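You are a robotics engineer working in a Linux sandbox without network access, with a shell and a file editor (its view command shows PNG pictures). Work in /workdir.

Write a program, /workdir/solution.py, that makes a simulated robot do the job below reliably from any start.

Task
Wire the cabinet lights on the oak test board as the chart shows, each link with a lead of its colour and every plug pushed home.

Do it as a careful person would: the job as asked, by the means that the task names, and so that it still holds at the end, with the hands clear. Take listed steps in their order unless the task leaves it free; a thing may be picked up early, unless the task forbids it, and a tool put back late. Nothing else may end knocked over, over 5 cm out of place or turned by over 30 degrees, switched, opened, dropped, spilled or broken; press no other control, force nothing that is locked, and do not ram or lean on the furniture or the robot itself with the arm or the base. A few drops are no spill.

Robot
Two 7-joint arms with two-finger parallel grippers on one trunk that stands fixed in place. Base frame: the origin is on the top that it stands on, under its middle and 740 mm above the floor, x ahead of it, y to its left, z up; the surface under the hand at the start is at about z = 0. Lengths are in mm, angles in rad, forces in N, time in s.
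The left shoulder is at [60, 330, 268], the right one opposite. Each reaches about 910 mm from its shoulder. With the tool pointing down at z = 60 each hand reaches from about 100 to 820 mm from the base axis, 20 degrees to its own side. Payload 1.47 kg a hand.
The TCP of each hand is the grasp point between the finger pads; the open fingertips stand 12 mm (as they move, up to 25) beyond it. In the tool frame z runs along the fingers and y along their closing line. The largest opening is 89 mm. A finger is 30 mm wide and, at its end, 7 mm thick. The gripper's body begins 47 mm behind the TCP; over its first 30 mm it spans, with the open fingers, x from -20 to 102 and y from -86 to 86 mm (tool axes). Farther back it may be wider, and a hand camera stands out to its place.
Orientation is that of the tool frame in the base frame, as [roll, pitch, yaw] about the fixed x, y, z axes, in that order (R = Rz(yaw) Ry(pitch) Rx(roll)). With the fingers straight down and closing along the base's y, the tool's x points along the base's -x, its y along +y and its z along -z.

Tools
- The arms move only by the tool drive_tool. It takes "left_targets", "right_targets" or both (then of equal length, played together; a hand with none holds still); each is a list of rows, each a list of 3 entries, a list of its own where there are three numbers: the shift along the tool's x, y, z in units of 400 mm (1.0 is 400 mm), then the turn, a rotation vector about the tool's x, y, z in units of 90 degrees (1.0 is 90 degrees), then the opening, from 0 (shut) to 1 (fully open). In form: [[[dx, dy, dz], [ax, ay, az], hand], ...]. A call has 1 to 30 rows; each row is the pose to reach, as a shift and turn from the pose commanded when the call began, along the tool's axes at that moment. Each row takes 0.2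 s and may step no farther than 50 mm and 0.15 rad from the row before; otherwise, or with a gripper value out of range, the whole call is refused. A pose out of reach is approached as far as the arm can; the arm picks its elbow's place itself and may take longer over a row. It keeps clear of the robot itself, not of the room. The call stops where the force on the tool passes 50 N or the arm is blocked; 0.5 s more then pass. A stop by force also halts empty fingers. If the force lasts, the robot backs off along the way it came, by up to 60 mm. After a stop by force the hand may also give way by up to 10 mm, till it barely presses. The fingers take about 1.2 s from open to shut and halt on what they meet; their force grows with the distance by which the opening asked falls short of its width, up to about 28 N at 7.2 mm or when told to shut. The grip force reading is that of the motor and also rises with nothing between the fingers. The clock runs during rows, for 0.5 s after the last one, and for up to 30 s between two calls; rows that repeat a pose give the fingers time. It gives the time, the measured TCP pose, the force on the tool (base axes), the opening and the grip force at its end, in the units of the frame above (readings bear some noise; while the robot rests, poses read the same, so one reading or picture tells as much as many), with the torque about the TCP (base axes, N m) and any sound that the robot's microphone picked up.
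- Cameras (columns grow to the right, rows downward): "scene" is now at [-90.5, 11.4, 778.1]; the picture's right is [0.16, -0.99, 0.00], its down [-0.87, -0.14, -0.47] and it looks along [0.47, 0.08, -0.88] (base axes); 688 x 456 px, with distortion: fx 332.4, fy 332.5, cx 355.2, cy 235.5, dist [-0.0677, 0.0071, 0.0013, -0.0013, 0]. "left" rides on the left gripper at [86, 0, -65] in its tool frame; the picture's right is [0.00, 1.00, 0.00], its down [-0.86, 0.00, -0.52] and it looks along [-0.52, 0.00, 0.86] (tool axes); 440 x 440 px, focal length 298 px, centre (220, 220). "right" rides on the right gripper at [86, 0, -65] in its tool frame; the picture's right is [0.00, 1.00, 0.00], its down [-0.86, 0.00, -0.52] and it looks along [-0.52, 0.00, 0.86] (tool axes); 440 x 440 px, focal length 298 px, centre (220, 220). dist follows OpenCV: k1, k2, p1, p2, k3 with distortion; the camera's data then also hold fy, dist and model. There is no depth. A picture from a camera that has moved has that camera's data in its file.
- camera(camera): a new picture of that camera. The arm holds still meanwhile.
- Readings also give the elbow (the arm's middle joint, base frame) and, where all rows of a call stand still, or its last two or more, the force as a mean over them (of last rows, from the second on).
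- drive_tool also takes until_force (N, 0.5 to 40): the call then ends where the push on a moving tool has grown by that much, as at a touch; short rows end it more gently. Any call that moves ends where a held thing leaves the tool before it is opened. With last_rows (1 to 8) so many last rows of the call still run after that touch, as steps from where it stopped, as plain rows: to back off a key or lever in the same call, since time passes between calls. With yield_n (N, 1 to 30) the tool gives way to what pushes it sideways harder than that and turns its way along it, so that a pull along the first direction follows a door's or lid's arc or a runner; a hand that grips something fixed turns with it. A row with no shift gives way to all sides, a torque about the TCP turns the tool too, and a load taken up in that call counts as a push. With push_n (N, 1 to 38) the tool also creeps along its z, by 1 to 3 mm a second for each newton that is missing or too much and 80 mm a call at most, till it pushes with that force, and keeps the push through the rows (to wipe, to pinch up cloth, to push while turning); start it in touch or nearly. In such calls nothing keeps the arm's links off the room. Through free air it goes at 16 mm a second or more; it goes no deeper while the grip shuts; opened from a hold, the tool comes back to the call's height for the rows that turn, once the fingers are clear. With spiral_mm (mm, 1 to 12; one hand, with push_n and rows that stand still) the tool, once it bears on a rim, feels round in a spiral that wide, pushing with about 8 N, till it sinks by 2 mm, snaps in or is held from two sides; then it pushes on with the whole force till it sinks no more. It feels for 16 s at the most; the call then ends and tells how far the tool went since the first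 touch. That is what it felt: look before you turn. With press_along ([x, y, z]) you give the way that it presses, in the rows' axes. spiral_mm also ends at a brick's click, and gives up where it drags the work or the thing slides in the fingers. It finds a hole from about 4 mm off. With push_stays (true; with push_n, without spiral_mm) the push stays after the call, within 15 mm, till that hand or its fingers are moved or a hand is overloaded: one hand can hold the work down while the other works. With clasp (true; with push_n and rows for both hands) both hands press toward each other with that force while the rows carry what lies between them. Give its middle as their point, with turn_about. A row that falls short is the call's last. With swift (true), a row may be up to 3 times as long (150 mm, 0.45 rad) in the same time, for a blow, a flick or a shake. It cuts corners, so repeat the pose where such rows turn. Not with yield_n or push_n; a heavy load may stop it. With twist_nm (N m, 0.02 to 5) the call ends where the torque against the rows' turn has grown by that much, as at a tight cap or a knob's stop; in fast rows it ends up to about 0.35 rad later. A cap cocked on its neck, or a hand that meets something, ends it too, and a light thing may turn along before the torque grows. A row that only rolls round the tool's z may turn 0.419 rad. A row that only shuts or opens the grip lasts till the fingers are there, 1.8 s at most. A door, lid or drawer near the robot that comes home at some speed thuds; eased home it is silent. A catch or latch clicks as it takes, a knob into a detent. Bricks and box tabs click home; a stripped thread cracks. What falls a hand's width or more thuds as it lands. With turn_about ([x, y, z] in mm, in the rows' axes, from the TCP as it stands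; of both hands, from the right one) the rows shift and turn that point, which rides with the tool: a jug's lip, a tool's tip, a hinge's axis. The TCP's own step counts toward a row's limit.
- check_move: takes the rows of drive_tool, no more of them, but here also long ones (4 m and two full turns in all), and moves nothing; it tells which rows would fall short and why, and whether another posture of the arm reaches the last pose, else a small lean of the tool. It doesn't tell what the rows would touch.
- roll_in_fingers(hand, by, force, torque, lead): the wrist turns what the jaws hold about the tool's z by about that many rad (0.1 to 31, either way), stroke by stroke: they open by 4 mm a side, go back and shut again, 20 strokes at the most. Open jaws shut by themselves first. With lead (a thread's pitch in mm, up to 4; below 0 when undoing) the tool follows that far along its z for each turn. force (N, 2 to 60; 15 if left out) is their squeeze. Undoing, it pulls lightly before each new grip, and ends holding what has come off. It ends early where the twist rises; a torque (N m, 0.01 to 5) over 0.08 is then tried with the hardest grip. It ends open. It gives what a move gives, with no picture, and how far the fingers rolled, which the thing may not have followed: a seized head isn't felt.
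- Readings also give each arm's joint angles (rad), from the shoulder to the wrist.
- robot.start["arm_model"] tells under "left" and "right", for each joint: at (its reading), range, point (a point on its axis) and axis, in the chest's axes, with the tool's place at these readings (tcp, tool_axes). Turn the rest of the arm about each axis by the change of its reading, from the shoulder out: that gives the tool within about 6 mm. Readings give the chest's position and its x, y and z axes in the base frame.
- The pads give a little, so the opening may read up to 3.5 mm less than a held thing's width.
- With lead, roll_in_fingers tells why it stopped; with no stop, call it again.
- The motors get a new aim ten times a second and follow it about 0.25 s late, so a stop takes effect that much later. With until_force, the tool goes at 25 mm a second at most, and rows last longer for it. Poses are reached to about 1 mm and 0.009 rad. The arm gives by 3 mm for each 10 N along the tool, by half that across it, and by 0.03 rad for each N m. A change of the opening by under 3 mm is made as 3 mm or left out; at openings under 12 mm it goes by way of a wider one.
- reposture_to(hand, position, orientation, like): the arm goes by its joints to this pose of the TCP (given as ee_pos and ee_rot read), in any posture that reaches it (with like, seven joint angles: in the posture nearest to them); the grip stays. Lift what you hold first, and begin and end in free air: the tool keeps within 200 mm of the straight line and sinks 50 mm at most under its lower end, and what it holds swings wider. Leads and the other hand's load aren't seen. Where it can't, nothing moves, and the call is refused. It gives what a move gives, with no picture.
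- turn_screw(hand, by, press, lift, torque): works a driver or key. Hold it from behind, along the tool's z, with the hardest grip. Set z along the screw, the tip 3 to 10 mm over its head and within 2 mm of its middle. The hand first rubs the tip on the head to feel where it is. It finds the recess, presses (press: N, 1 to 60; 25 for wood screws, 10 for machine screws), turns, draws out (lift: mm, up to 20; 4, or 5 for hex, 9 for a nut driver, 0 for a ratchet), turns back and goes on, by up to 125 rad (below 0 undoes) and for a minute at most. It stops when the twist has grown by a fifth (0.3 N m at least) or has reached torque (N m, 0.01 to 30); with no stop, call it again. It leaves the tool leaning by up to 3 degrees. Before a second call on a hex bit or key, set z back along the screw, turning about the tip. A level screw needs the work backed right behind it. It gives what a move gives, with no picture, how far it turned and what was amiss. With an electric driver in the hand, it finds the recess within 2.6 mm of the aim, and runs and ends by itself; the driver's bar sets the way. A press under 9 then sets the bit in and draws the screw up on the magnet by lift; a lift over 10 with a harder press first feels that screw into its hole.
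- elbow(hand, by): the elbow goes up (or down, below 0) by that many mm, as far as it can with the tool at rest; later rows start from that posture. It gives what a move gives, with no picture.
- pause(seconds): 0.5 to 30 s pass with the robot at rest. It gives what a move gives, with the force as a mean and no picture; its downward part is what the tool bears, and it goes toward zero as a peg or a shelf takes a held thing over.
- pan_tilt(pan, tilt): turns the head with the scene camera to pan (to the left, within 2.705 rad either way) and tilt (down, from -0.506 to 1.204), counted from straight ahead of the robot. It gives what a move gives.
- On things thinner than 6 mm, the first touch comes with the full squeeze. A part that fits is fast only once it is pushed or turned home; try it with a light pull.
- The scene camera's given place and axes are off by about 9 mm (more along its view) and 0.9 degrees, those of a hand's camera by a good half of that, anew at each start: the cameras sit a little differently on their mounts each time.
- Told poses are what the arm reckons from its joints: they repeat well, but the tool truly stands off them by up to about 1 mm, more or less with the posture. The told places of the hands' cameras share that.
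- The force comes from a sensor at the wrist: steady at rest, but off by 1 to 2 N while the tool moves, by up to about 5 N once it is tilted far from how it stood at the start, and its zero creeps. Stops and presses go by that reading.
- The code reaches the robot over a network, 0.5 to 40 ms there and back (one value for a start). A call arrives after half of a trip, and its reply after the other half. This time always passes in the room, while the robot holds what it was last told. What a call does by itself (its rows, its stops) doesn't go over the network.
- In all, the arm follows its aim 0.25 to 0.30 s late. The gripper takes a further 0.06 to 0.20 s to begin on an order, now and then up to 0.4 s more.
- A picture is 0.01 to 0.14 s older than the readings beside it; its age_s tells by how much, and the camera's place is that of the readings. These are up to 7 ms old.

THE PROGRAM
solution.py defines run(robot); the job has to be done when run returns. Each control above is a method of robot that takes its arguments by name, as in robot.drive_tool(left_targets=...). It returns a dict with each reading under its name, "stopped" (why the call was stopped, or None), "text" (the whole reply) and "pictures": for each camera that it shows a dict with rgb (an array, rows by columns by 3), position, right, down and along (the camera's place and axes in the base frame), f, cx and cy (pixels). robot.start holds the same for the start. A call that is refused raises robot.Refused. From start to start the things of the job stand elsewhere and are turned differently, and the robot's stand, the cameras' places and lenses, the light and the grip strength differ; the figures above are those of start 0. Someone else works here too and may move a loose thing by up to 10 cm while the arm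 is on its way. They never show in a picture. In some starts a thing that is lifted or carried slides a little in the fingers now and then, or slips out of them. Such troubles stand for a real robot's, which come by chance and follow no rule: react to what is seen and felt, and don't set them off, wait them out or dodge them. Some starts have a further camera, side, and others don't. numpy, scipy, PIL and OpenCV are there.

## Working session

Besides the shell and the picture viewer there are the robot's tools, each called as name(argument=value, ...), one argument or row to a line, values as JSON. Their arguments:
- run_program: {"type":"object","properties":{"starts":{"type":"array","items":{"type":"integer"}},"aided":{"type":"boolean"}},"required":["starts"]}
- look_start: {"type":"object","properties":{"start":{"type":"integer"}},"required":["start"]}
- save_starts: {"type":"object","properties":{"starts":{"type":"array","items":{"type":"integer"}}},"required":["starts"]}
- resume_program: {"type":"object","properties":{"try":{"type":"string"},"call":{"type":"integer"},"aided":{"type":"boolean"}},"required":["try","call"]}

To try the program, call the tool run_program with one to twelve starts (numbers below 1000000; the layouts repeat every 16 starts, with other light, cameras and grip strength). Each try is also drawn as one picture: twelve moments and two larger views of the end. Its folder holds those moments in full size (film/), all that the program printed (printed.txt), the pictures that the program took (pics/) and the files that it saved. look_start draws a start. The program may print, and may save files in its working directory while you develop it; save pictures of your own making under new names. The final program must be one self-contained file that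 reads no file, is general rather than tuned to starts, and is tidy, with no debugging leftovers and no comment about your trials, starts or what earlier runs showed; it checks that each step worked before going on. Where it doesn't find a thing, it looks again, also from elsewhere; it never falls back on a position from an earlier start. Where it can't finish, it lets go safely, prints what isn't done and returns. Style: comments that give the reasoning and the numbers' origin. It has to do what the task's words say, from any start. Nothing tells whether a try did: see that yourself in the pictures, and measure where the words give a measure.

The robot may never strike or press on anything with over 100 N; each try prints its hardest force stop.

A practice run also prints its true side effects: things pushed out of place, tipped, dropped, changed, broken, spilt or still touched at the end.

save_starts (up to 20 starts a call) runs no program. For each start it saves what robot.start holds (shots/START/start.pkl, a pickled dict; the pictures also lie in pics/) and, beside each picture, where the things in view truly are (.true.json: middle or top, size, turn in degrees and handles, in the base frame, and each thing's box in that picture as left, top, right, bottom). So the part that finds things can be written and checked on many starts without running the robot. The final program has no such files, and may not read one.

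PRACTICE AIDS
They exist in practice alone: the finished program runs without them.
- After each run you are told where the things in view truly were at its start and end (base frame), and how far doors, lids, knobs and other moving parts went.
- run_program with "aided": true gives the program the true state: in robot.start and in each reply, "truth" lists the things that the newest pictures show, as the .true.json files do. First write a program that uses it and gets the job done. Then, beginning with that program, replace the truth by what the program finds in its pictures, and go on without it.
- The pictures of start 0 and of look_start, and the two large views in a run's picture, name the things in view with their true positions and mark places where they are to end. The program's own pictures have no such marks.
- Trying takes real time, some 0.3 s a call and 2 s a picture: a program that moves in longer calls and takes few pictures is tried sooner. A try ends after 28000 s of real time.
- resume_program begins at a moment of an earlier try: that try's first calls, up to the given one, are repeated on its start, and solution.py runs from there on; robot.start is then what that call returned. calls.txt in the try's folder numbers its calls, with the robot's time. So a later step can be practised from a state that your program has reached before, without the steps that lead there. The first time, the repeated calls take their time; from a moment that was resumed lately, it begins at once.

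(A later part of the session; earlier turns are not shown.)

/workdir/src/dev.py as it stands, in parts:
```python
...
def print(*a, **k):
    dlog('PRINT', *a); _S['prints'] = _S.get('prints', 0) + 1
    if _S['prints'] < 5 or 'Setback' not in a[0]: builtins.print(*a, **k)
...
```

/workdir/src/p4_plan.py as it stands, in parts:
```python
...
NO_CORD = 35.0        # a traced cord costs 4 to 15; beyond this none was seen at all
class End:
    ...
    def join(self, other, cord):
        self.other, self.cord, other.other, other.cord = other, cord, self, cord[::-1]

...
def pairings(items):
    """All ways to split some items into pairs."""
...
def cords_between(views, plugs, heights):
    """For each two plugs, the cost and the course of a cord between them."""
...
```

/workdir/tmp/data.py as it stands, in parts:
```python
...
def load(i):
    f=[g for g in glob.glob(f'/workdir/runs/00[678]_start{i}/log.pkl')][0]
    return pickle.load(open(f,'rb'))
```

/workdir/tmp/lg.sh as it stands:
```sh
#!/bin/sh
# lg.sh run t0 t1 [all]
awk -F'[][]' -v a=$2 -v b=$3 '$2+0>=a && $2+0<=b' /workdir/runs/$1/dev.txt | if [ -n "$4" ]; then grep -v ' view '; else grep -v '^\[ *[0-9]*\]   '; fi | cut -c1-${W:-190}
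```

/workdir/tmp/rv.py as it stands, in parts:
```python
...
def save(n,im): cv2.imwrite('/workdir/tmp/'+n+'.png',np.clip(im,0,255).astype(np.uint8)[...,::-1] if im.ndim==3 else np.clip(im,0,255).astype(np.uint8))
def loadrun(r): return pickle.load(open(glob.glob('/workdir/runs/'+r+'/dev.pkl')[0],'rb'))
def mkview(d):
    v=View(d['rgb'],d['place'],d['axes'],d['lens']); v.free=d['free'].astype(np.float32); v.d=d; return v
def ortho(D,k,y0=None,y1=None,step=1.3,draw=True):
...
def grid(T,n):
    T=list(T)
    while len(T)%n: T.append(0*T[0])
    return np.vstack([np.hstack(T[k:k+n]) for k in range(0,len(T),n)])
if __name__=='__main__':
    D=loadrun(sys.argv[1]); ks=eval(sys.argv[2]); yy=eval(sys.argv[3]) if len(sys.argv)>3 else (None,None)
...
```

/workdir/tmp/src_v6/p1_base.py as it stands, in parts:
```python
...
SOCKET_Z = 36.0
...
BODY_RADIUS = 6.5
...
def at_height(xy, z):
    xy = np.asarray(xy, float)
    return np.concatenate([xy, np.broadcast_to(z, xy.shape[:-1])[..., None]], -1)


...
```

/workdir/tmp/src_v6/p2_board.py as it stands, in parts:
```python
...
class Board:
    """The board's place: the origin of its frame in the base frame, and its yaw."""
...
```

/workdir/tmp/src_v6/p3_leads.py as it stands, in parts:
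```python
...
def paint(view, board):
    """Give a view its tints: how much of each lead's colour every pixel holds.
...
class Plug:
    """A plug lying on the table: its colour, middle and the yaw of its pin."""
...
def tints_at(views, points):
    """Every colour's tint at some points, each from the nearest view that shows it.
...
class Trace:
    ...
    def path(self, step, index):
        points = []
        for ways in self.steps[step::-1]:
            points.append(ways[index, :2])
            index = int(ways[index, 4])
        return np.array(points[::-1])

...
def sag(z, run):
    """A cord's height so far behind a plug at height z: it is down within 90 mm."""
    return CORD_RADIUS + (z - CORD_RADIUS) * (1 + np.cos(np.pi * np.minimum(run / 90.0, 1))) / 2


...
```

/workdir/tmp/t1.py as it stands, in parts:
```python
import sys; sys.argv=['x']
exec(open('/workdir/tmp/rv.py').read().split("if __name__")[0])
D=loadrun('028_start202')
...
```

View /workdir/tmp/a.png

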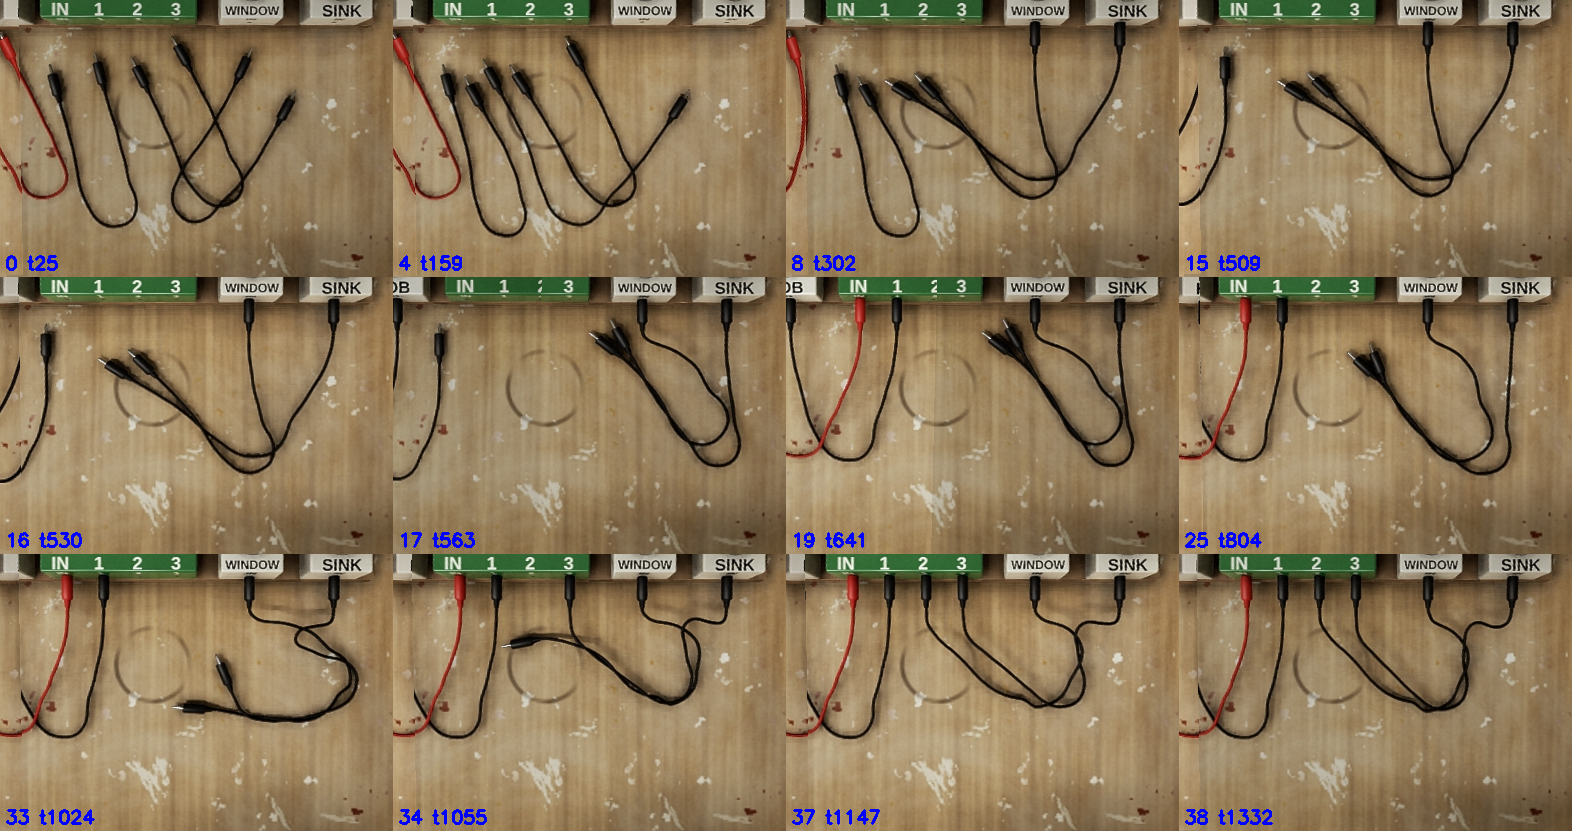

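```bash
cd /workdir; ls runs | tr '\n' ' '; du -sh runs; cat > tmp/t5.py <<'E'
import sys; sys.argv=sys.argv[:1]+sys.argv[1:]
exec(open('/workdir/tmp/rv.py').read().split("if __name__")[0])
import os
def length(c): return np.linalg.norm(np.diff(gaussian_filter1d(c,1.0,axis=0,mode='nearest'),axis=0),axis=1).sum()
for r in sys.argv[1:]:
    r=os.path.basename(r)
    try: D=loadrun(r)
    except Exception: continue
    S=D['states'][-1]
    if not all(e['socket'] for e in S['ends']): print(r,'unfinished'); continue
    b=Board(*S['board']); V=[paint(mkview(D['views'][j]),b) for j in S['views']]
    out=[]
    for col in ('red','black'):
        idx=[i for i,e in enumerate(S['ends']) if e['colour']==col]
        plugs=[Plug(col,S['ends'][i]['xy'],S['ends'][i]['yaw']) for i in idx]
        cords=cords_between(V,plugs,[SOCKET_Z]*len(idx))
        th=sorted({tuple(sorted((k,idx.index(S['ends'][i]['other'])))) for k,i in enumerate(idx)})
        alts=sorted((sum(cords[p][0] for p in ps),ps) for ps in pairings(range(len(idx))) if sorted(ps)!=th)
        out.append('%s th %.1f %s alt %.1f %s'%(col[0],sum(cords[p][0] for p in th),[int(length(cords[p][1])) for p in th],alts[0][0],[int(length(cords[p][1])) for p in alts[0][1]]))
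    print(r,' | '.join(out),flush=True)
E
python3 tmp/t5.py runs/036* runs/028* runs/035*
```

```text
002_start0 003_start0 004_start0 005_start0 006_start0 006_start13 007_start1 007_start2 007_start3 007_start4 007_start5 007_start6 007_start7 008_start10 008_start11 008_start12 008_start14 008_start15 008_start8 008_start9 009_start0 009_start6 010_start1 010_start2 010_start3 010_start4 010_start5 010_start7 010_start8 010_start9 011_start5 012_start1 012_start10 012_start11 012_start14 012_start15 012_start3 012_start5 012_start7 013_start7 014_start0 014_start1 014_start10 014_start12 014_start13 014_start15 014_start2 014_start3 014_start4 014_start5 014_start7 014_start8 015_start16 015_start17 015_start18 015_start20 015_start21 015_start23 015_start24 015_start25 015_start26 015_start28 015_start29 015_start31 016_start31 017_start13 017_start17 017_start26 017_start28 017_start31 017_start7 018_start19 018_start20 018_start22 018_start26 018_start27 018_start28 018_start30 018_start31 018_start34 018_start39 018_start40 018_start45 019_start31 020_start31 021_start31 022_start31 023_start45 024_start100 024_start101 024_start102 024_start103 024_start104 024_start105 024_start106 024_start107 024_start96 024_start97 024_start98 024_start99 025_start101 025_start106 025_start27 025_start31 025_start34 026_start101 026_start102 026_start106 026_start107 026_start108 026_start109 026_start110 026_start111 026_start119 026_start122 026_start123 026_start127 027_start100 027_start103 027_start104 027_start105 027_start108 027_start109 027_start110 027_start111 027_start119 027_start123 027_start97 027_start99 028_start192 028_start193 028_start194 028_start196 028_start197 028_start199 028_start200 028_start202 028_start203 028_start204 028_start205 028_start207 029_start193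 030_start193 031_start193 032_start202 033_start193 034_start202 035_start202 036_start209 036_start211 036_start213 036_start214 036_start215 036_start218 036_start219 036_start220 036_start223 036_start234 036_start236 036_start250 13G	runs
036_start209 r th 7.9 [371, 379] alt 70.0 [495, 560] | b th 24.9 [367, 368, 364] alt 27.5 [367, 355, 379]
036_start211 r th 6.6 [380, 381] alt 70.0 [577, 495] | b th 11.3 [376, 383, 376] alt 13.3 [376, 368, 388]
036_start213 r th 6.7 [380, 380] alt 70.0 [576, 492] | b th 23.4 [380, 376, 384] alt 25.2 [380, 367, 392]
036_start214 r th 7.4 [380, 380] alt 70.0 [508, 562] | b th 13.0 [380, 372, 372] alt 14.8 [364, 388, 372]
036_start215 r th 8.3 [368, 379] alt 70.0 [507, 558] | b th 23.6 [363, 367, 359] alt 25.1 [363, 397, 372]
036_start218 r th 7.8 [372, 379] alt 70.0 [491, 561] | b th 23.8 [371, 376, 372] alt 26.4 [371, 360, 388]
036_start219 r th 7.6 [375, 376] alt 70.0 [509, 565] | b th 12.2 [367, 367, 366] alt 16.0 [350, 380, 367]
036_start220 r th 8.1 [384, 384] alt 70.0 [492, 583] | b th 17.5 [375, 375, 380] alt 19.4 [375, 367, 388]
036_start223 r th 8.0 [368, 371] alt 70.0 [509, 565] | b th 13.8 [370, 367, 364] alt 15.8 [352, 376, 367]
036_start234 r th 8.1 [376, 372] alt 70.0 [500, 561] | b th 22.0 [368, 368, 372] alt 25.2 [368, 358, 379]
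036_start236 r th 7.2 [379, 376] alt 70.0 [492, 574] | b th 13.8 [375, 372, 380] alt 16.1 [375, 363, 384]
036_start250 r th 7.0 [376, 380] alt 70.0 [507, 562] | b th 33.3 [367, 378, 345] alt 30.9 [367, 353, 376]
028_start192 r th 8.7 [372, 372] alt 70.0 [571, 492] | b th 22.7 [380, 376, 372] alt 24.6 [364, 384, 376]
028_start193 r th 7.9 [375, 384] alt 70.0 [504, 559] | b th 24.1 [371, 376, 368] alt 26.7 [371, 360, 384]
028_start194 r th 7.7 [375, 384] alt 70.0 [490, 575] | b th 21.3 [371, 372, 368] alt 23.5 [371, 358, 380]
028_start196 r th 8.0 [372, 372] alt 70.0 [493, 573] | b th 18.5 [372, 376, 372] alt 20.3 [372, 360, 380]
028_start197 r th 8.2 [371, 375] alt 70.0 [568, 487] | b th 27.2 [360, 356, 363] alt 26.2 [360, 371, 395]
028_start199 r th 7.9 [368, 375] alt 70.0 [499, 561] | b th 23.1 [364, 367, 360] alt 27.0 [364, 353, 372]
028_start200 r th 7.6 [379, 383] alt 70.0 [508, 560] | b th 13.7 [376, 375, 375] alt 16.8 [360, 388, 375]
028_start202 unfinished
028_start203 r th 8.6 [371, 372] alt 70.0 [512, 563] | b th 17.2 [364, 372, 368] alt 20.3 [352, 376, 372]
028_start204 r th 7.1 [376, 376] alt 70.0 [512, 557] | b th 11.7 [371, 375, 370] alt 13.8 [371, 383, 359]
028_start205 r th 8.1 [372, 371] alt 70.0 [500, 565] | b th 24.6 [375, 371, 379] alt 27.9 [375, 387, 364]
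028_start207 r th 7.2 [380, 384] alt 70.0 [499, 580] | b th 24.8 [379, 387, 379] alt 25.6 [379, 372, 388]
```

```bash
cd /workdir; W=200 tmp/lg.sh 028_start202 0 420 | grep -v -e CLOSE -e TOOK -e DOWN -e REPOST | sed -e 's/y0.*b6/b6/' ; python3 tmp/rv.py 028_start202 '[0,1,2,3,4,5,6,7,8,9,10,11]' '(-50,-560)' nodraw
```

```text
[    7] CAL left 0.98 [2.25, -0.367, -5.844, 0.002, -0.003, 0.002, 0.126]
[    7] CAL right 0.93 [2.02, -0.559, -0.214, -0.003, -0.009, -0.006, -0.293]
[   16] BOARD False [486.2, -63.0] [([487.5, -64.7], -0.01)]
[   26] BOARD False [486.3, -65.0] [([487.5, -64.5], -0.02)]
[   36] BOARD False [487.2, -63.9] [([487.5, -64.6], 0.01)]
[   45] BOARD True [489.0, -62.1] [([488.4, -63.5], 0.01), ([487.6, -64.6], 0.02)]
[   57] SURVEY 0 b6(413,-120,15|1.28) b7(432,-178,13|1.24) b8(439,-364,-25|1.27) b
[   66] CROSSINGS [453.0, -370.0, 6.0] [441.0, -226.0, 6.0] 120 118 [(24, 88, True), (43, 38, True), (74, 53, False), (90, 69, True)]
[   66] UNWEAVE ('b8', ['b11'])
[   66] MOVE b10 -> PARK call 78
[   86] LAID [417.9, -213.4]
[   88] SURVEY 1 b6(413,-119,15|1.30) b7(431,-178,13|1.21) b8(438,-364,-26|1.30) b
[   98] CROSSINGS [451.0, -370.0, 6.0] [433.0, -205.0, 6.0] 119 119 [(23, 90, True), (43, 38, True), (75, 55, False), (87, 68, True)]
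[   98] UNWEAVE ('b8', ['b11'])
[   98] MOVE b8 -> PARK call 104
[  122] LAID [442.1, -255.1]
[  123] SURVEY 2 b6(413,-120,15|1.29) b7(431,-179,13|1.23) b8(445,-252,6|1.19) b9(
[  133] CROSSINGS [459.0, -250.0, 6.0] [433.0, -205.0, 6.0] 119 120 [(29, 27, True), (75, 55, False), (87, 70, True)]
[  133] UNWEAVE ('b8', ['b10'])
[  133] MOVE b7 -> PARK call 130
[  153] LAID [400.6, -153.8]
[  155] SURVEY 3 b6(412,-121,15|1.28) b7(404,-152,27|1.12) b8(445,-252,5|1.22) b9(
[  164] CROSSINGS [459.0, -251.0, 6.0] [433.0, -205.0, 6.0] 119 120 [(29, 26, True), (75, 55, False), (87, 70, True)]
[  164] UNWEAVE ('b8', ['b10'])
[  164] MOVE b8 -> PARK call 157
[  186] LAID [425.6, -176.2]
[  188] SURVEY 4 b6(413,-121,15|1.29) b7(404,-151,29|1.08) b8(429,-173,27|1.19) b9
[  198] CROSSINGS [441.0, -167.0, 6.0] [432.0, -207.0, 6.0] 120 119 [(75, 52, False), (89, 71, True)]
[  198] UNWEAVE ('b10', ['b8'])
[  198] MOVE b7 -> PARK call 183
[  219] LAID [369.9, -131.1]
[  221] SURVEY 5 b6(418,-129,3|1.17) b7(372,-123,53|1.12) b8(429,-173,26|1.19) b9(
[  231] CROSSINGS [442.0, -168.0, 6.0] [433.0, -207.0, 6.0] 119 119 [(74, 53, False), (89, 72, True)]
[  231] UNWEAVE ('b10', ['b8'])
[  231] MOVE b6 -> PARK call 209
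[  253] LAID [435.3, -110.1]
[  255] SURVEY 6 b6(434,-109,11|1.30) b7(406,-91,45|1.22) b8(428,-174,25|1.20) b9(
[  266] CROSSINGS [475.0, -51.0, 6.0] [449.0, -107.0, 6.0] 118 119 []
[  266] UNWEAVE None
[  273] CROSSINGS [441.0, -169.0, 6.0] [434.0, -206.0, 6.0] 119 120 [(74, 53, False), (88, 72, True)]
[  273] UNWEAVE ('b10', ['b8'])
[  273] MOVE b6 -> PARK call 247
[  293] LAID [431.1, -94.5]
[  296] SURVEY 7 b6(432,-97,15|1.11) b7(414,-86,37|0.96) b8(429,-173,26|1.16) b9(3
[  306] CROSSINGS [442.0, -168.0, 6.0] [432.0, -207.0, 6.0] 120 119 [(75, 53, False), (89, 71, True)]
[  306] UNWEAVE ('b10', ['b8'])
[  306] MOVE b10 -> PARK call 273
[  330] LAID [365.5, -157.7]
[  332] SURVEY 8 b6(432,-97,15|1.11) b7(414,-86,37|1.00) b8(429,-174,26|1.14) b9(3
[  342] CROSSINGS [442.0, -168.0, 6.0] [376.0, -145.0, 6.0] 119 119 [(34, 25, False), (73, 53, False), (88, 72, True)]
[  342] UNWEAVE ('b10', ['b8'])
[  342] MOVE b10 -> PARK call 299
[  366] LAID [418.5, -216.5]
[  368] SURVEY 9 b6(433,-97,15|1.13) b7(414,-86,36|0.99) b8(429,-174,26|1.18) b9(3
[  377] CROSSINGS [442.0, -168.0, 6.0] [434.0, -209.0, 6.0] 120 120 [(73, 52, False), (89, 73, True)]
[  377] UNWEAVE ('b10', ['b8'])
[  377] MOVE r4 -> DIMMER IN call 325
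[  404] PLUGGED DIMMER IN left
[  406] SURVEY 10 b6(433,-96,15|1.12) b7(414,-86,35|1.00) b8(428,-174,26|1.19) b9(387,-418,-38|1.29)
[  406] MOVE r3 -> DIMMER OUT call 340
```

View /workdir/tmp/a.png

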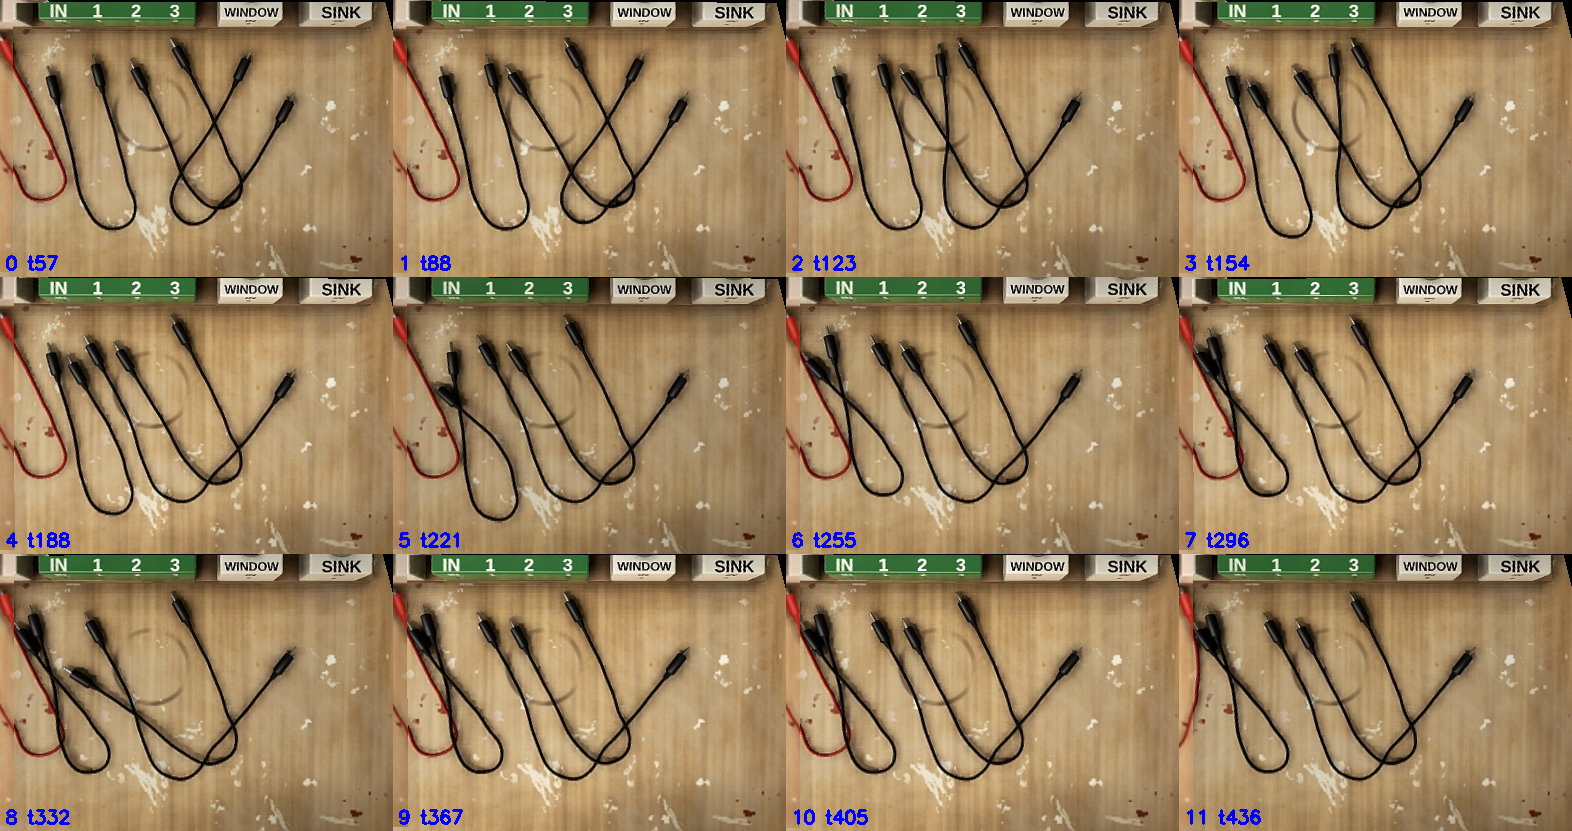

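```bash
cd /workdir; for r in 036_start218 036_start234; do W=260 tmp/lg.sh $r 0 700 | grep -e MOVE -e PRINT -e UNWEAVE -e 'DOWN right' | cut -c1-110 | sed -e 's/ call.*//' | tr '\n' ';' | sed -e 's/  */ /g'; echo; done; python3 - <<'E'
exec(open('/workdir/tmp/rv.py').read().split("if __name__")[0])
T=[]
for r in ('036_start218','036_start234'):
    D=loadrun(r); n=len(D['states'])
    T+=[ortho(D,k,-50,-560,draw=False) for k in (4,8,n-6,n-5,n-4,n-3,n-2,n-1)]
save('a',grid(T,4))
E
```

```text
[ 38] UNWEAVE ('b9', ['b10']);[ 38] MOVE b11 -> PARK;[ 46] DOWN right [418.8, -235.1] 23.1 along -8.0 open 23 height 0.1;[ 72] UNWEAVE ('b9', ['b10']);[ 72] MOVE b9 -> PARK;[ 78] DOWN right [429.5, -359.9] -26.3 along -8.0 open 23 height 0.2;[ 108] UNWEAVE ('b9', ['b11']);[ 108] MOVE b7 -> PARK;[ 114] DOWN right [422.4, -180.4] 13.6 along -8.0 open 23 height 3.7;[ 142] UNWEAVE ('b9', ['b11']);[ 142] MOVE b9 -> PARK;[ 148] DOWN right [434.1, -251.3] 6.7 along -8.0 open 23 height 0.1;[ 177] UNWEAVE None;[ 177] MOVE r4 -> DIMMER IN;[ 211] MOVE r3 -> DIMMER OUT;[ 248] MOVE b8 -> SINK IN;[ 258] DOWN right [378.3, -413.9] -32.9 along -8.0 open 23 height 0.3;[ 281] MOVE b10 -> WINDOW IN;[ 292] DOWN right [446.0, -288.9] 25.4 along -8.0 open 23 height 0.1;[ 314] MOVE y0 -> SENSOR OUT;[ 347] MOVE r2 -> PARK;[ 358] DOWN right [457.8, -59.3] 15.9 along -8.0 open 23 height 0.1;[ 372] MOVE b6 -> HOB IN;[ 381] DOWN right [407.3, -122.9] 12.1 along -8.0 open 23 height 4.9;[ 402] MOVE y1 -> PARK;[ 429] MOVE r5 -> DRIVER OUT;[ 467] MOVE y1 -> DIMMER SENSOR;[ 502] MOVE b11 -> SPLITTER 3;[ 512] DOWN right [402.6, -240.3] 40.4 along -11.0 open 23 height 4.0;[ 533] MOVE b9 -> SPLITTER 2;[ 542] DOWN right [409.2, -208.7] 51.7 along -8.0 open 23 height 0.2;[ 564] MOVE b7 -> SPLITTER 1;[ 573] DOWN right [417.7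, -159.9] -13.6 along -8.0 open 23 height 0.0;[ 592] MOVE r2 -> SPLITTER IN;[ 602] DOWN right [435.2, -26.2] 2.3 along -8.0 open 23 height -0.1;
[ 38] UNWEAVE ('b11', ['b9']);[ 38] MOVE b8 -> PARK;[ 45] DOWN right [421.6, -237.1] 23.1 along -8.0 open 23 height 0.0;[ 70] UNWEAVE ('b11', ['b9']);[ 70] MOVE b11 -> PARK;[ 77] DOWN right [431.8, -362.9] -26.3 along -8.0 open 23 height 0.1;[ 106] UNWEAVE ('b11', ['b8']);[ 106] MOVE b7 -> PARK;[ 112] DOWN right [425.3, -181.9] 12.7 along -8.0 open 23 height 3.2;[ 143] UNWEAVE ('b11', ['b8']);[ 143] MOVE b11 -> PARK;[ 150] DOWN right [435.9, -257.4] 6.9 along -8.0 open 23 height -0.3;[ 178] UNWEAVE None;[ 178] MOVE r4 -> DIMMER IN;[ 210] MOVE r3 -> DIMMER OUT;[ 245] MOVE b10 -> SINK IN;[ 255] DOWN right [380.7, -417.8] -31.4 along -8.0 open 23 height 0.0;[ 277] MOVE b9 -> WINDOW IN;[ 287] DOWN right [448.8, -290.6] 26.3 along -8.0 open 23 height 0.0;[ 309] MOVE y0 -> SENSOR OUT;[ 342] MOVE r2 -> PARK;[ 353] DOWN right [458.2, -61.5] 15.9 along -11.0 open 23 height 0.0;[ 367] MOVE b6 -> HOB IN;[ 377] DOWN right [410.9, -123.6] 11.8 along -8.0 open 23 height 3.2;[ 400] MOVE y1 -> PARK;[ 427] MOVE r5 -> DRIVER OUT;[ 464] MOVE y1 -> DIMMER SENSOR;[ 499] MOVE b7 -> PARK;[ 508] DOWN right [426.5, -156.0] -7.8 along -8.0 open 23 height 0.0;[ 523] MOVE b8 -> SPLITTER 3;[ 532] DOWN right [405.5, -249.0] 41.3 along -14.0 open 23 height 4.1;[ 554] MOVE b11 -> SPLITTER 2;[ 564] DOWN right [411.2, -216.4] 54.6 along -8.0 open 23 height 0.0;[ 585] MOVE b7 -> SPLITTER 1;[ 594] DOWN right [432.8, -110.1] 0.0 along -8.0 open 23 height 0.0;[ 617] MOVE r2 -> SPLITTER IN;[ 626] DOWN right [434.4, -28.2] 2.3 along -8.0 open 23 height -0.3;
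```

View /workdir/tmp/a.png

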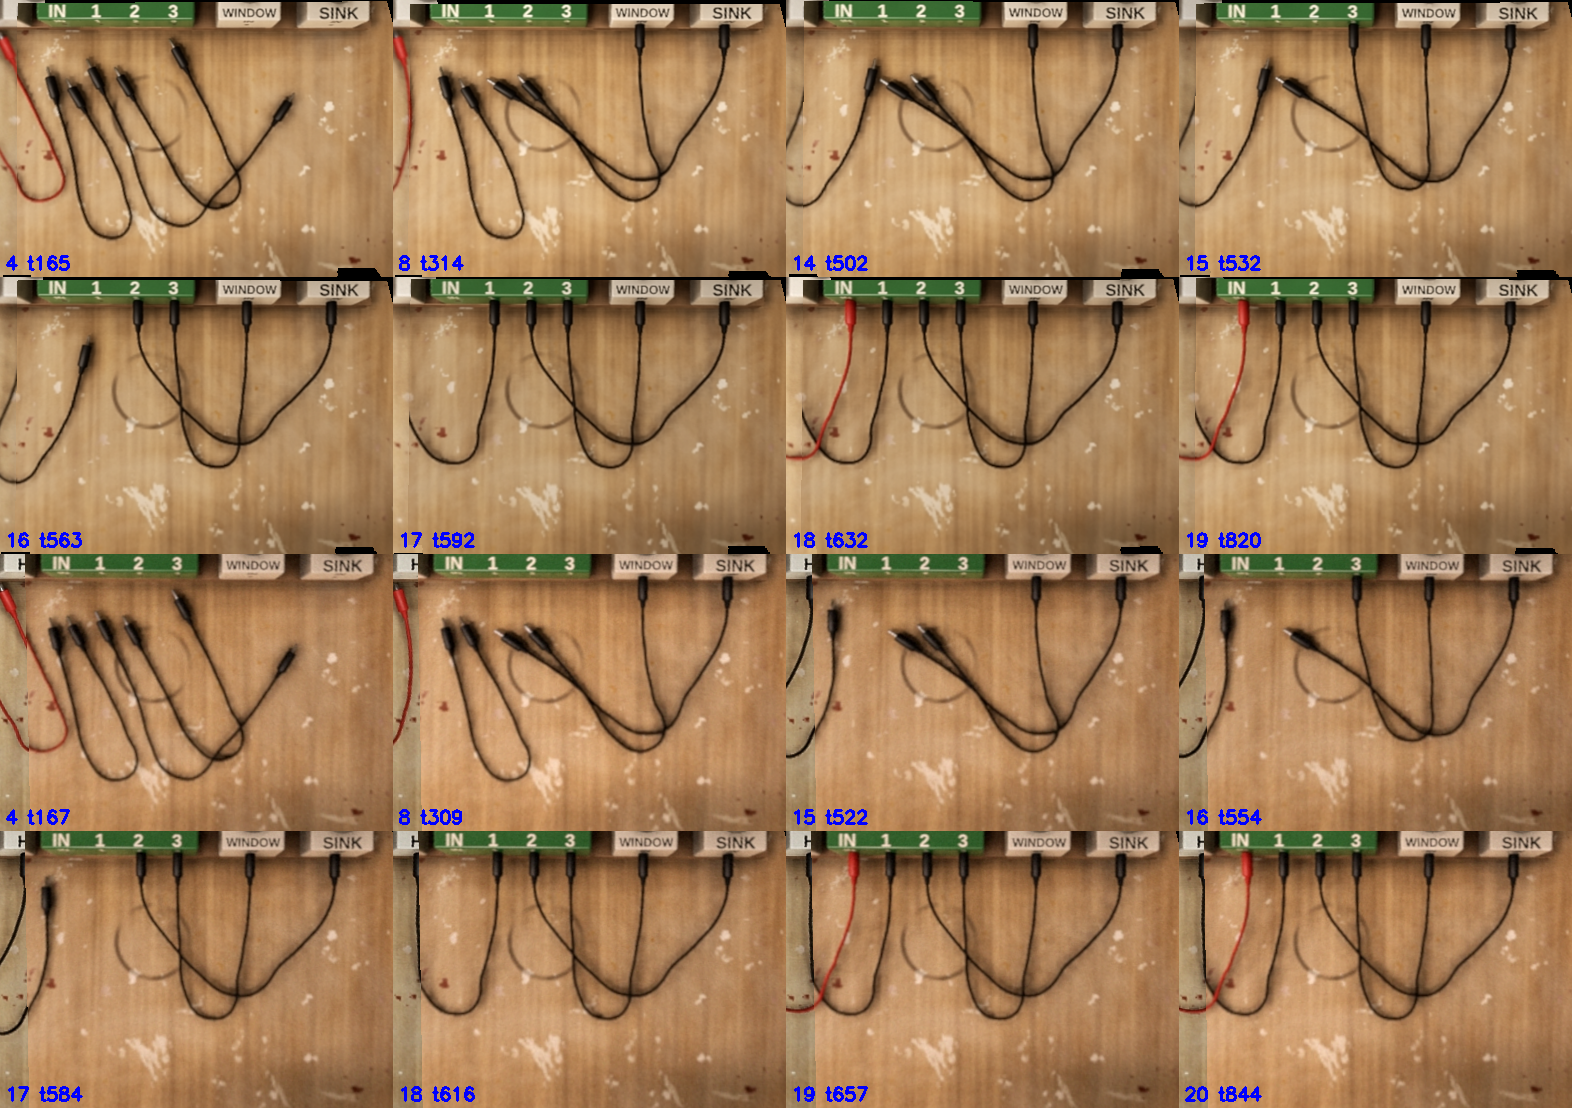

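```bash
cd /workdir; cat > tmp/t6.py <<'E'
import sys,os
exec(open('/workdir/tmp/rv.py').read().split("if __name__")[0])
out={}
for r in sys.argv[1:]:
    r=os.path.basename(r)
    try: D=loadrun(r)
    except Exception: continue
    S=D['states'][-1]
    if not all(e['socket'] for e in S['ends']): continue
    out[r]=(S,[D['views'][j] for j in S['views']])
pickle.dump(out,open('/workdir/tmp/finals.pkl','wb')); print(len(out))
E
python3 tmp/t6.py runs/036* runs/028* runs/026* runs/024* runs/035*
cat > tmp/t7.py <<'E'
import sys,os,time
exec(open('/workdir/tmp/rv.py').read().split("if __name__")[0])
F=pickle.load(open('/workdir/tmp/finals.pkl','rb'))
def length(c): return np.linalg.norm(np.diff(c,axis=0),axis=1).sum()
def resample(c,step=4.0):
    s=np.r_[0,np.cumsum(np.linalg.norm(np.diff(c,axis=0),axis=1))]
    t=np.linspace(0,s[-1],int(round(s[-1]/step))+1)
    return np.c_[np.interp(t,s,c[:,0]),np.interp(t,s,c[:,1])],t
def strain(views,colour,course,W=30.0):
    c=course
    off=np.arange(-5,5.1,0.5)
    for it in range(5):
        c,t=resample(c)
        z=sag(SOCKET_Z,np.minimum(t,t[-1]-t))
        run=np.gradient(gaussian_filter1d(c,1.5,axis=0,mode='nearest'),axis=0); n=run[:,::-1]*[1,-1]/np.linalg.norm(run,axis=1,keepdims=True)
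        pts=at_height(c[:,None]+off[:,None]*n[:,None],z[:,None])
        w=tints_at(views,pts)[colour]*np.exp(-off**2/18)
        tot=w.sum(1); tgt=c+n*((w*off).sum(1)/(tot+1e-3))[:,None]
        wt=np.minimum(tot/4,1)+1e-3
        D3=np.diff(np.eye(len(c)),3,axis=0)
        c=np.linalg.solve(np.diag(wt)+W*D3.T@D3,wt[:,None]*tgt)
    e=(wt*((c-tgt)**2).sum(1)).sum()+W*((D3@c)**2).sum()
    return e,length(c),c
if __name__=='__main__':
  for r,(S,vs) in F.items():
    b=Board(*S['board']); V=[paint(mkview(d),b) for d in vs]
    col='black'
    idx=[i for i,e in enumerate(S['ends']) if e['colour']==col]
    plugs=[Plug(col,S['ends'][i]['xy'],S['ends'][i]['yaw']) for i in idx]
    cords=cords_between(V,plugs,[SOCKET_Z]*len(idx))
    th=sorted({tuple(sorted((k,idx.index(S['ends'][i]['other'])))) for k,i in enumerate(idx)})
    alts=sorted((sum(cords[p][0] for p in ps),ps) for ps in pairings(range(len(idx))) if sorted(ps)!=th)
    A=[p for p in th if p not in alts[0][1]]; B=[p for p in alts[0][1] if p not in th]
    s=''
    for W in (30,300):
        a=[strain(V,col,cords[p][1],W) for p in A]; bb=[strain(V,col,cords[p][1],W) for p in B]
        s+=' | %5.1f %5.1f (%5.1f) dL %3.0f %3.0f'%(sum(x[0] for x in a),sum(x[0] for x in bb),sum(x[0] for x in bb)-sum(x[0] for x in a),a[0][1]-a[1][1],bb[0][1]-bb[1][1])
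    print(r[4:].ljust(9),'%5.1f'%(alts[0][0]-sum(cords[p][0] for p in th)),s,'L %.0f'%a[0][1],flush=True)
E
python3 tmp/t7.py
```

```text
46
start209    2.7  |  17.2  30.3 ( 13.1) dL   8 -24 |  71.4 111.6 ( 40.1) dL   8 -24 L 373
start211    2.0  |  18.6  29.6 ( 11.0) dL   8 -22 |  73.9 115.7 ( 41.8) dL   9 -22 L 386
start213    1.8  |  19.7  32.7 ( 12.9) dL  -7 -22 |  74.1 118.4 ( 44.3) dL  -8 -22 L 378
start214    1.8  |  18.7  32.0 ( 13.3) dL   8 -23 |  73.6 116.1 ( 42.5) dL   9 -22 L 384
start215    1.5  |  19.2  49.6 ( 30.4) dL   6  24 |  73.3 165.6 ( 92.3) dL   7  23 L 367
start218    2.6  |  17.6  28.1 ( 10.4) dL   5 -26 |  71.8 113.4 ( 41.6) dL   6 -25 L 381
start219    3.8  |  19.7  32.9 ( 13.3) dL  -0 -32 |  76.5 122.0 ( 45.5) dL   1 -31 L 368
start220    1.9  |  18.6  29.9 ( 11.3) dL  -7 -24 |  75.8 115.7 ( 39.9) dL  -9 -24 L 378
start223    2.0  |  19.4  29.8 ( 10.4) dL   7 -24 |  76.7 116.3 ( 39.6) dL   8 -24 L 373
start234    3.2  |  21.8  33.3 ( 11.5) dL  -6 -22 |  75.4 122.5 ( 47.1) dL  -6 -22 L 369
start236    2.2  |  19.9  30.9 ( 11.0) dL  -7 -23 |  77.9 119.2 ( 41.2) dL  -8 -23 L 374
start250   -2.4  |  82.7  83.4 (  0.7) dL  40 -20 | 334.9 315.7 (-19.2) dL  29 -29 L 370
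start192    1.9  |  19.3  30.1 ( 10.8) dL   7 -22 |  75.4 117.8 ( 42.3) dL   8 -22 L 382
start193    2.6  |  21.2  30.8 (  9.7) dL   7 -24 |  76.9 118.4 ( 41.5) dL   8 -24 L 379
start194    2.2  |  19.1  29.3 ( 10.2) dL   7 -22 |  73.1 112.4 ( 39.2) dL   8 -22 L 377
start196    1.8  |  20.0  32.6 ( 12.7) dL   7 -23 |  72.4 115.7 ( 43.3) dL   7 -22 L 378
start197   -1.0  |  22.5  57.7 ( 35.1) dL  -7 -27 |  77.0 177.6 (100.5) dL  -8 -25 L 357
start199    3.9  |  19.9  31.8 ( 11.9) dL   6 -20 |  72.4 122.5 ( 50.1) dL   6 -20 L 370
start200    3.1  |  18.5  32.3 ( 13.8) dL   2 -30 |  72.8 121.2 ( 48.4) dL   3 -30 L 379
start203    3.1  |  19.8  32.9 ( 13.1) dL  -0 -29 |  74.2 123.2 ( 49.0) dL   1 -29 L 368
start204    2.1  |  19.5  30.4 ( 10.9) dL   7  23 |  73.9 115.9 ( 42.0) dL   8  23 L 379
start205    3.3  |  19.8  32.1 ( 12.3) dL  -7  23 |  75.3 119.1 ( 43.8) dL  -8  23 L 374
start207    0.8  |  19.3  32.4 ( 13.1) dL   8 -22 |  74.9 117.0 ( 42.1) dL   9 -21 L 390
start101    2.8  |  17.9  31.2 ( 13.3) dL   8 -23 |  72.2 113.7 ( 41.5) dL   9 -23 L 388
start102    3.2  |  19.7  32.7 ( 12.9) dL   7  23 |  75.7 119.0 ( 43.2) dL   8  23 L 375
start107    0.9  |  23.7  29.9 (  6.2) dL   1 -19 |  76.9 121.1 ( 44.2) dL   1 -19 L 382
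start108    2.4  |  19.1  31.1 ( 11.9) dL   7  22 |  76.2 118.7 ( 42.5) dL   8  22 L 377
start109    1.4  |  19.2  32.2 ( 13.1) dL   9 -22 |  75.3 116.8 ( 41.5) dL  10 -22 L 391
start110    2.6  |  18.8  30.9 ( 12.1) dL   7 -24 |  76.1 115.7 ( 39.7) dL   8 -24 L 373
start111    2.7  |  19.0  31.1 ( 12.1) dL   6 -23 |  75.0 114.4 ( 39.4) dL   7 -23 L 376
start119    3.0  |  19.7  31.0 ( 11.3) dL   6 -24 |  76.7 118.2 ( 41.4) dL   7 -24 L 372
start122    2.9  |  20.6  32.9 ( 12.3) dL   2 -24 |  74.8 125.5 ( 50.8) dL   3 -24 L 379
start123    0.9  |  26.4  31.8 (  5.4) dL  -0  23 |  82.6 127.6 ( 45.0) dL  -0  24 L 374
start127    1.7  |  18.9  30.7 ( 11.8) dL   8 -22 |  75.0 113.8 ( 38.8) dL   9 -22 L 384
start100    2.8  |  19.1  30.1 ( 11.0) dL   7 -23 |  73.0 114.6 ( 41.6) dL   8 -23 L 380
start101    2.0  |  21.6  30.3 (  8.7) dL   5 -23 |  84.7 120.2 ( 35.6) dL   6 -23 L 386
start102    1.9  |  19.3  30.6 ( 11.4) dL   7 -23 |  75.4 115.6 ( 40.2) dL   8 -23 L 374
start103    2.0  |  18.3  29.6 ( 11.3) dL   7 -23 |  73.1 114.8 ( 41.7) dL   7 -23 L 379
start104    3.3  |  19.7  32.2 ( 12.5) dL   0 -30 |  75.6 121.9 ( 46.3) dL   2 -30 L 374
start105    4.4  |  19.2  31.7 ( 12.5) dL   1  29 |  74.1 122.0 ( 47.9) dL   2  29 L 366
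start106   -2.7  |  19.7  49.7 ( 30.0) dL  -2 -18 |  71.8 159.8 ( 88.1) dL  -3 -17 L 355
start107    0.2  |  24.5  34.0 (  9.5) dL  -5  -9 |  75.9 123.6 ( 47.7) dL  -5  -9 L 380
start96     0.5  |  20.1  52.9 ( 32.8) dL   7  27 |  76.1 174.8 ( 98.7) dL   8  25 L 365
start97     2.7  |  19.4  30.8 ( 11.4) dL   6 -24 |  73.8 116.5 ( 42.7) dL   7 -24 L 370
start98     3.2  |  20.1  30.8 ( 10.7) dL   8  23 |  74.2 118.4 ( 44.2) dL   8  22 L 372
start99     2.6  |  19.3  31.7 ( 12.4) dL   6 -23 |  73.9 117.2 ( 43.3) dL   7 -23 L 379
```

```bash
cd /workdir; cat > tmp/t8.py <<'E'
import sys,os,time
exec(open('/workdir/tmp/rv.py').read().split("if __name__")[0])
def resample(c,step=4.0):
    s=np.r_[0,np.cumsum(np.linalg.norm(np.diff(c,axis=0),axis=1))]
    t=np.linspace(0,s[-1],int(round(s[-1]/step))+1)
    return np.c_[np.interp(t,s,c[:,0]),np.interp(t,s,c[:,1])],t
def strain(views,colour,course,zs,W=300.0):
    c=course
    off=np.arange(-5,5.1,0.5)
    for it in range(4):
        c,t=resample(c)
        z=np.maximum(sag(zs[0],t),sag(zs[1],t[-1]-t))
        run=np.gradient(gaussian_filter1d(c,1.5,axis=0,mode='nearest'),axis=0); n=run[:,::-1]*[1,-1]/np.linalg.norm(run,axis=1,keepdims=True)
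        pts=at_height(c[:,None]+off[:,None]*n[:,None],z[:,None])
        w=tints_at(views,pts)[colour]*np.exp(-off**2/18)
        tot=w.sum(1); tgt=c+n*((w*off).sum(1)/(tot+1e-3))[:,None]
        wt=np.minimum(tot/4,1)+1e-3
        D3=np.diff(np.eye(len(c)),3,axis=0)
        c=np.linalg.solve(np.diag(wt)+W*D3.T@D3,wt[:,None]*tgt)
    return (wt*((c-tgt)**2).sum(1)).sum()+W*((D3@c)**2).sum()
for r in sys.argv[1:]:
  D=loadrun(r); line=[]
  for k,S in enumerate(D['states'][:-1]):
    b=Board(*S['board']); V=[paint(mkview(D['views'][j]),b) for j in S['views']]
    for col in ('black','red'):
        if col=='red' and k>0: continue
        idx=[i for i,e in enumerate(S['ends']) if e['colour']==col]
        if k and all(np.linalg.norm(S['ends'][i]['xy']-D['states'][k-1]['ends'][i]['xy'])<5 for i in idx): continue
        plugs=[Plug(col,S['ends'][i]['xy'],S['ends'][i]['yaw']) for i in idx]
        zs=[SOCKET_Z if S['ends'][i]['socket'] else BODY_RADIUS for i in idx]
        cords=cords_between(V,plugs,zs)
        st={p:(min(strain(V,col,cords[p][1],(zs[p[0]],zs[p[1]])),400) if cords[p][0]<NO_CORD else 400) for p in cords if p[0]<p[1]}
        th=sorted({tuple(sorted((q,idx.index(S['ends'][i]['other'])))) for q,i in enumerate(idx)})
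        m=[]
        for w in (0,0.1):
            f=lambda ps:sum(cords[p][0]+w*st[p] for p in ps)
            m.append(min(f(ps) for ps in pairings(range(len(idx))) if sorted(ps)!=th)-f(th))
        if min(m)<15: line.append('%d%s:%.0f/%.0f(%d)'%(k,col[0],*m,max(st[p] for p in th)))
  print(r[4:],' '.join(line),flush=True)
E
(python3 tmp/t8.py 036_start250 036_start209 036_start211 036_start213 036_start214 036_start215 036_start218 036_start219 036_start220 > tmp/o1.txt &  python3 tmp/t8.py 036_start223 028_start192 028_start194 028_start196 028_start200 028_start205 026_start110 024_start105 028_start197 > tmp/o2.txt; wait); cat tmp/o1.txt tmp/o2.txt
```

```text
start250 0b:4/11(61) 1b:5/11(59) 2b:2/4(59) 3b:2/9(60) 7b:6/6(66) 8b:2/4(57) 11b:1/3(56) 15b:1/3(60) 17b:0/0(68) 18b:-0/-0(69) 21b:4/5(400) 22b:4/4(400) 23b:-0/-0(66) 24b:3/4(400) 25b:1/0(58) 27b:0/-0(68) 28b:0/0(67) 30b:-0/0(65) 31b:0/0(100) 32b:0/0(400) 33b:1/3(236) 34b:1/1(158) 35b:0/-4(213) 36b:1/-2(226) 37b:-1/-5(250)
start209 0b:1/2(62) 1b:6/23(56) 3b:7/29(53) 4b:1/1(67) 8b:1/1(69) 15b:2/6(54)
start211 0b:5/13(65) 3b:5/13(68) 10b:1/2(63) 12b:1/2(61) 15b:2/6(47)
start213 0b:4/7(61) 1b:14/26(59) 2b:4/5(51) 3b:4/5(70) 5b:5/6(57) 17b:2/6(51)
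start214 14b:2/6(50)
start215 0b:7/16(61) 1b:2/8(59) 2b:2/8(59) 3b:4/15(57) 4b:3/6(63) 8b:6/21(58) 10b:7/22(56) 18b:1/10(57)
start218 0b:5/13(72) 1b:6/10(100) 2b:3/5(61) 3b:2/4(59) 7b:7/6(70) 8b:4/15(58) 11b:4/15(55) 15b:3/5(57) 16b:2/6(56) 17b:2/7(45)
start219 10b:3/13(50) 11b:3/13(51) 12b:4/8(51)
start220 0r:12/25(68) 17b:3/7(400)
start223 0b:2/6(70) 3b:1/6(67) 4b:2/3(59) 5b:2/4(53) 6b:11/24(56) 7b:2/5(69) 8b:3/6(71) 12b:2/3(57) 20b:2/6(50)
start192 17b:3/7(50)
start194 0r:7/7(72) 14b:2/6(60)
start196 0r:7/14(72) 19b:2/6(51)
start200 8b:13/25(51) 9b:3/7(52) 10b:3/7(46) 12b:3/8(49)
start205 15b:2/7(49)
start110 18b:3/7(56)
start105 0b:5/4(64) 0r:14/16(70) 8b:8/7(400) 11b:14/27(53) 12b:14/26(56) 17b:8/21(55) 18b:3/8(59)
start197 0b:5/7(60) 1b:11/20(54) 2b:8/11(54) 3b:2/3(58) 4b:-0/-1(52) 5b:1/2(43) 7b:1/1(56) 19b:-1/9(61)
```

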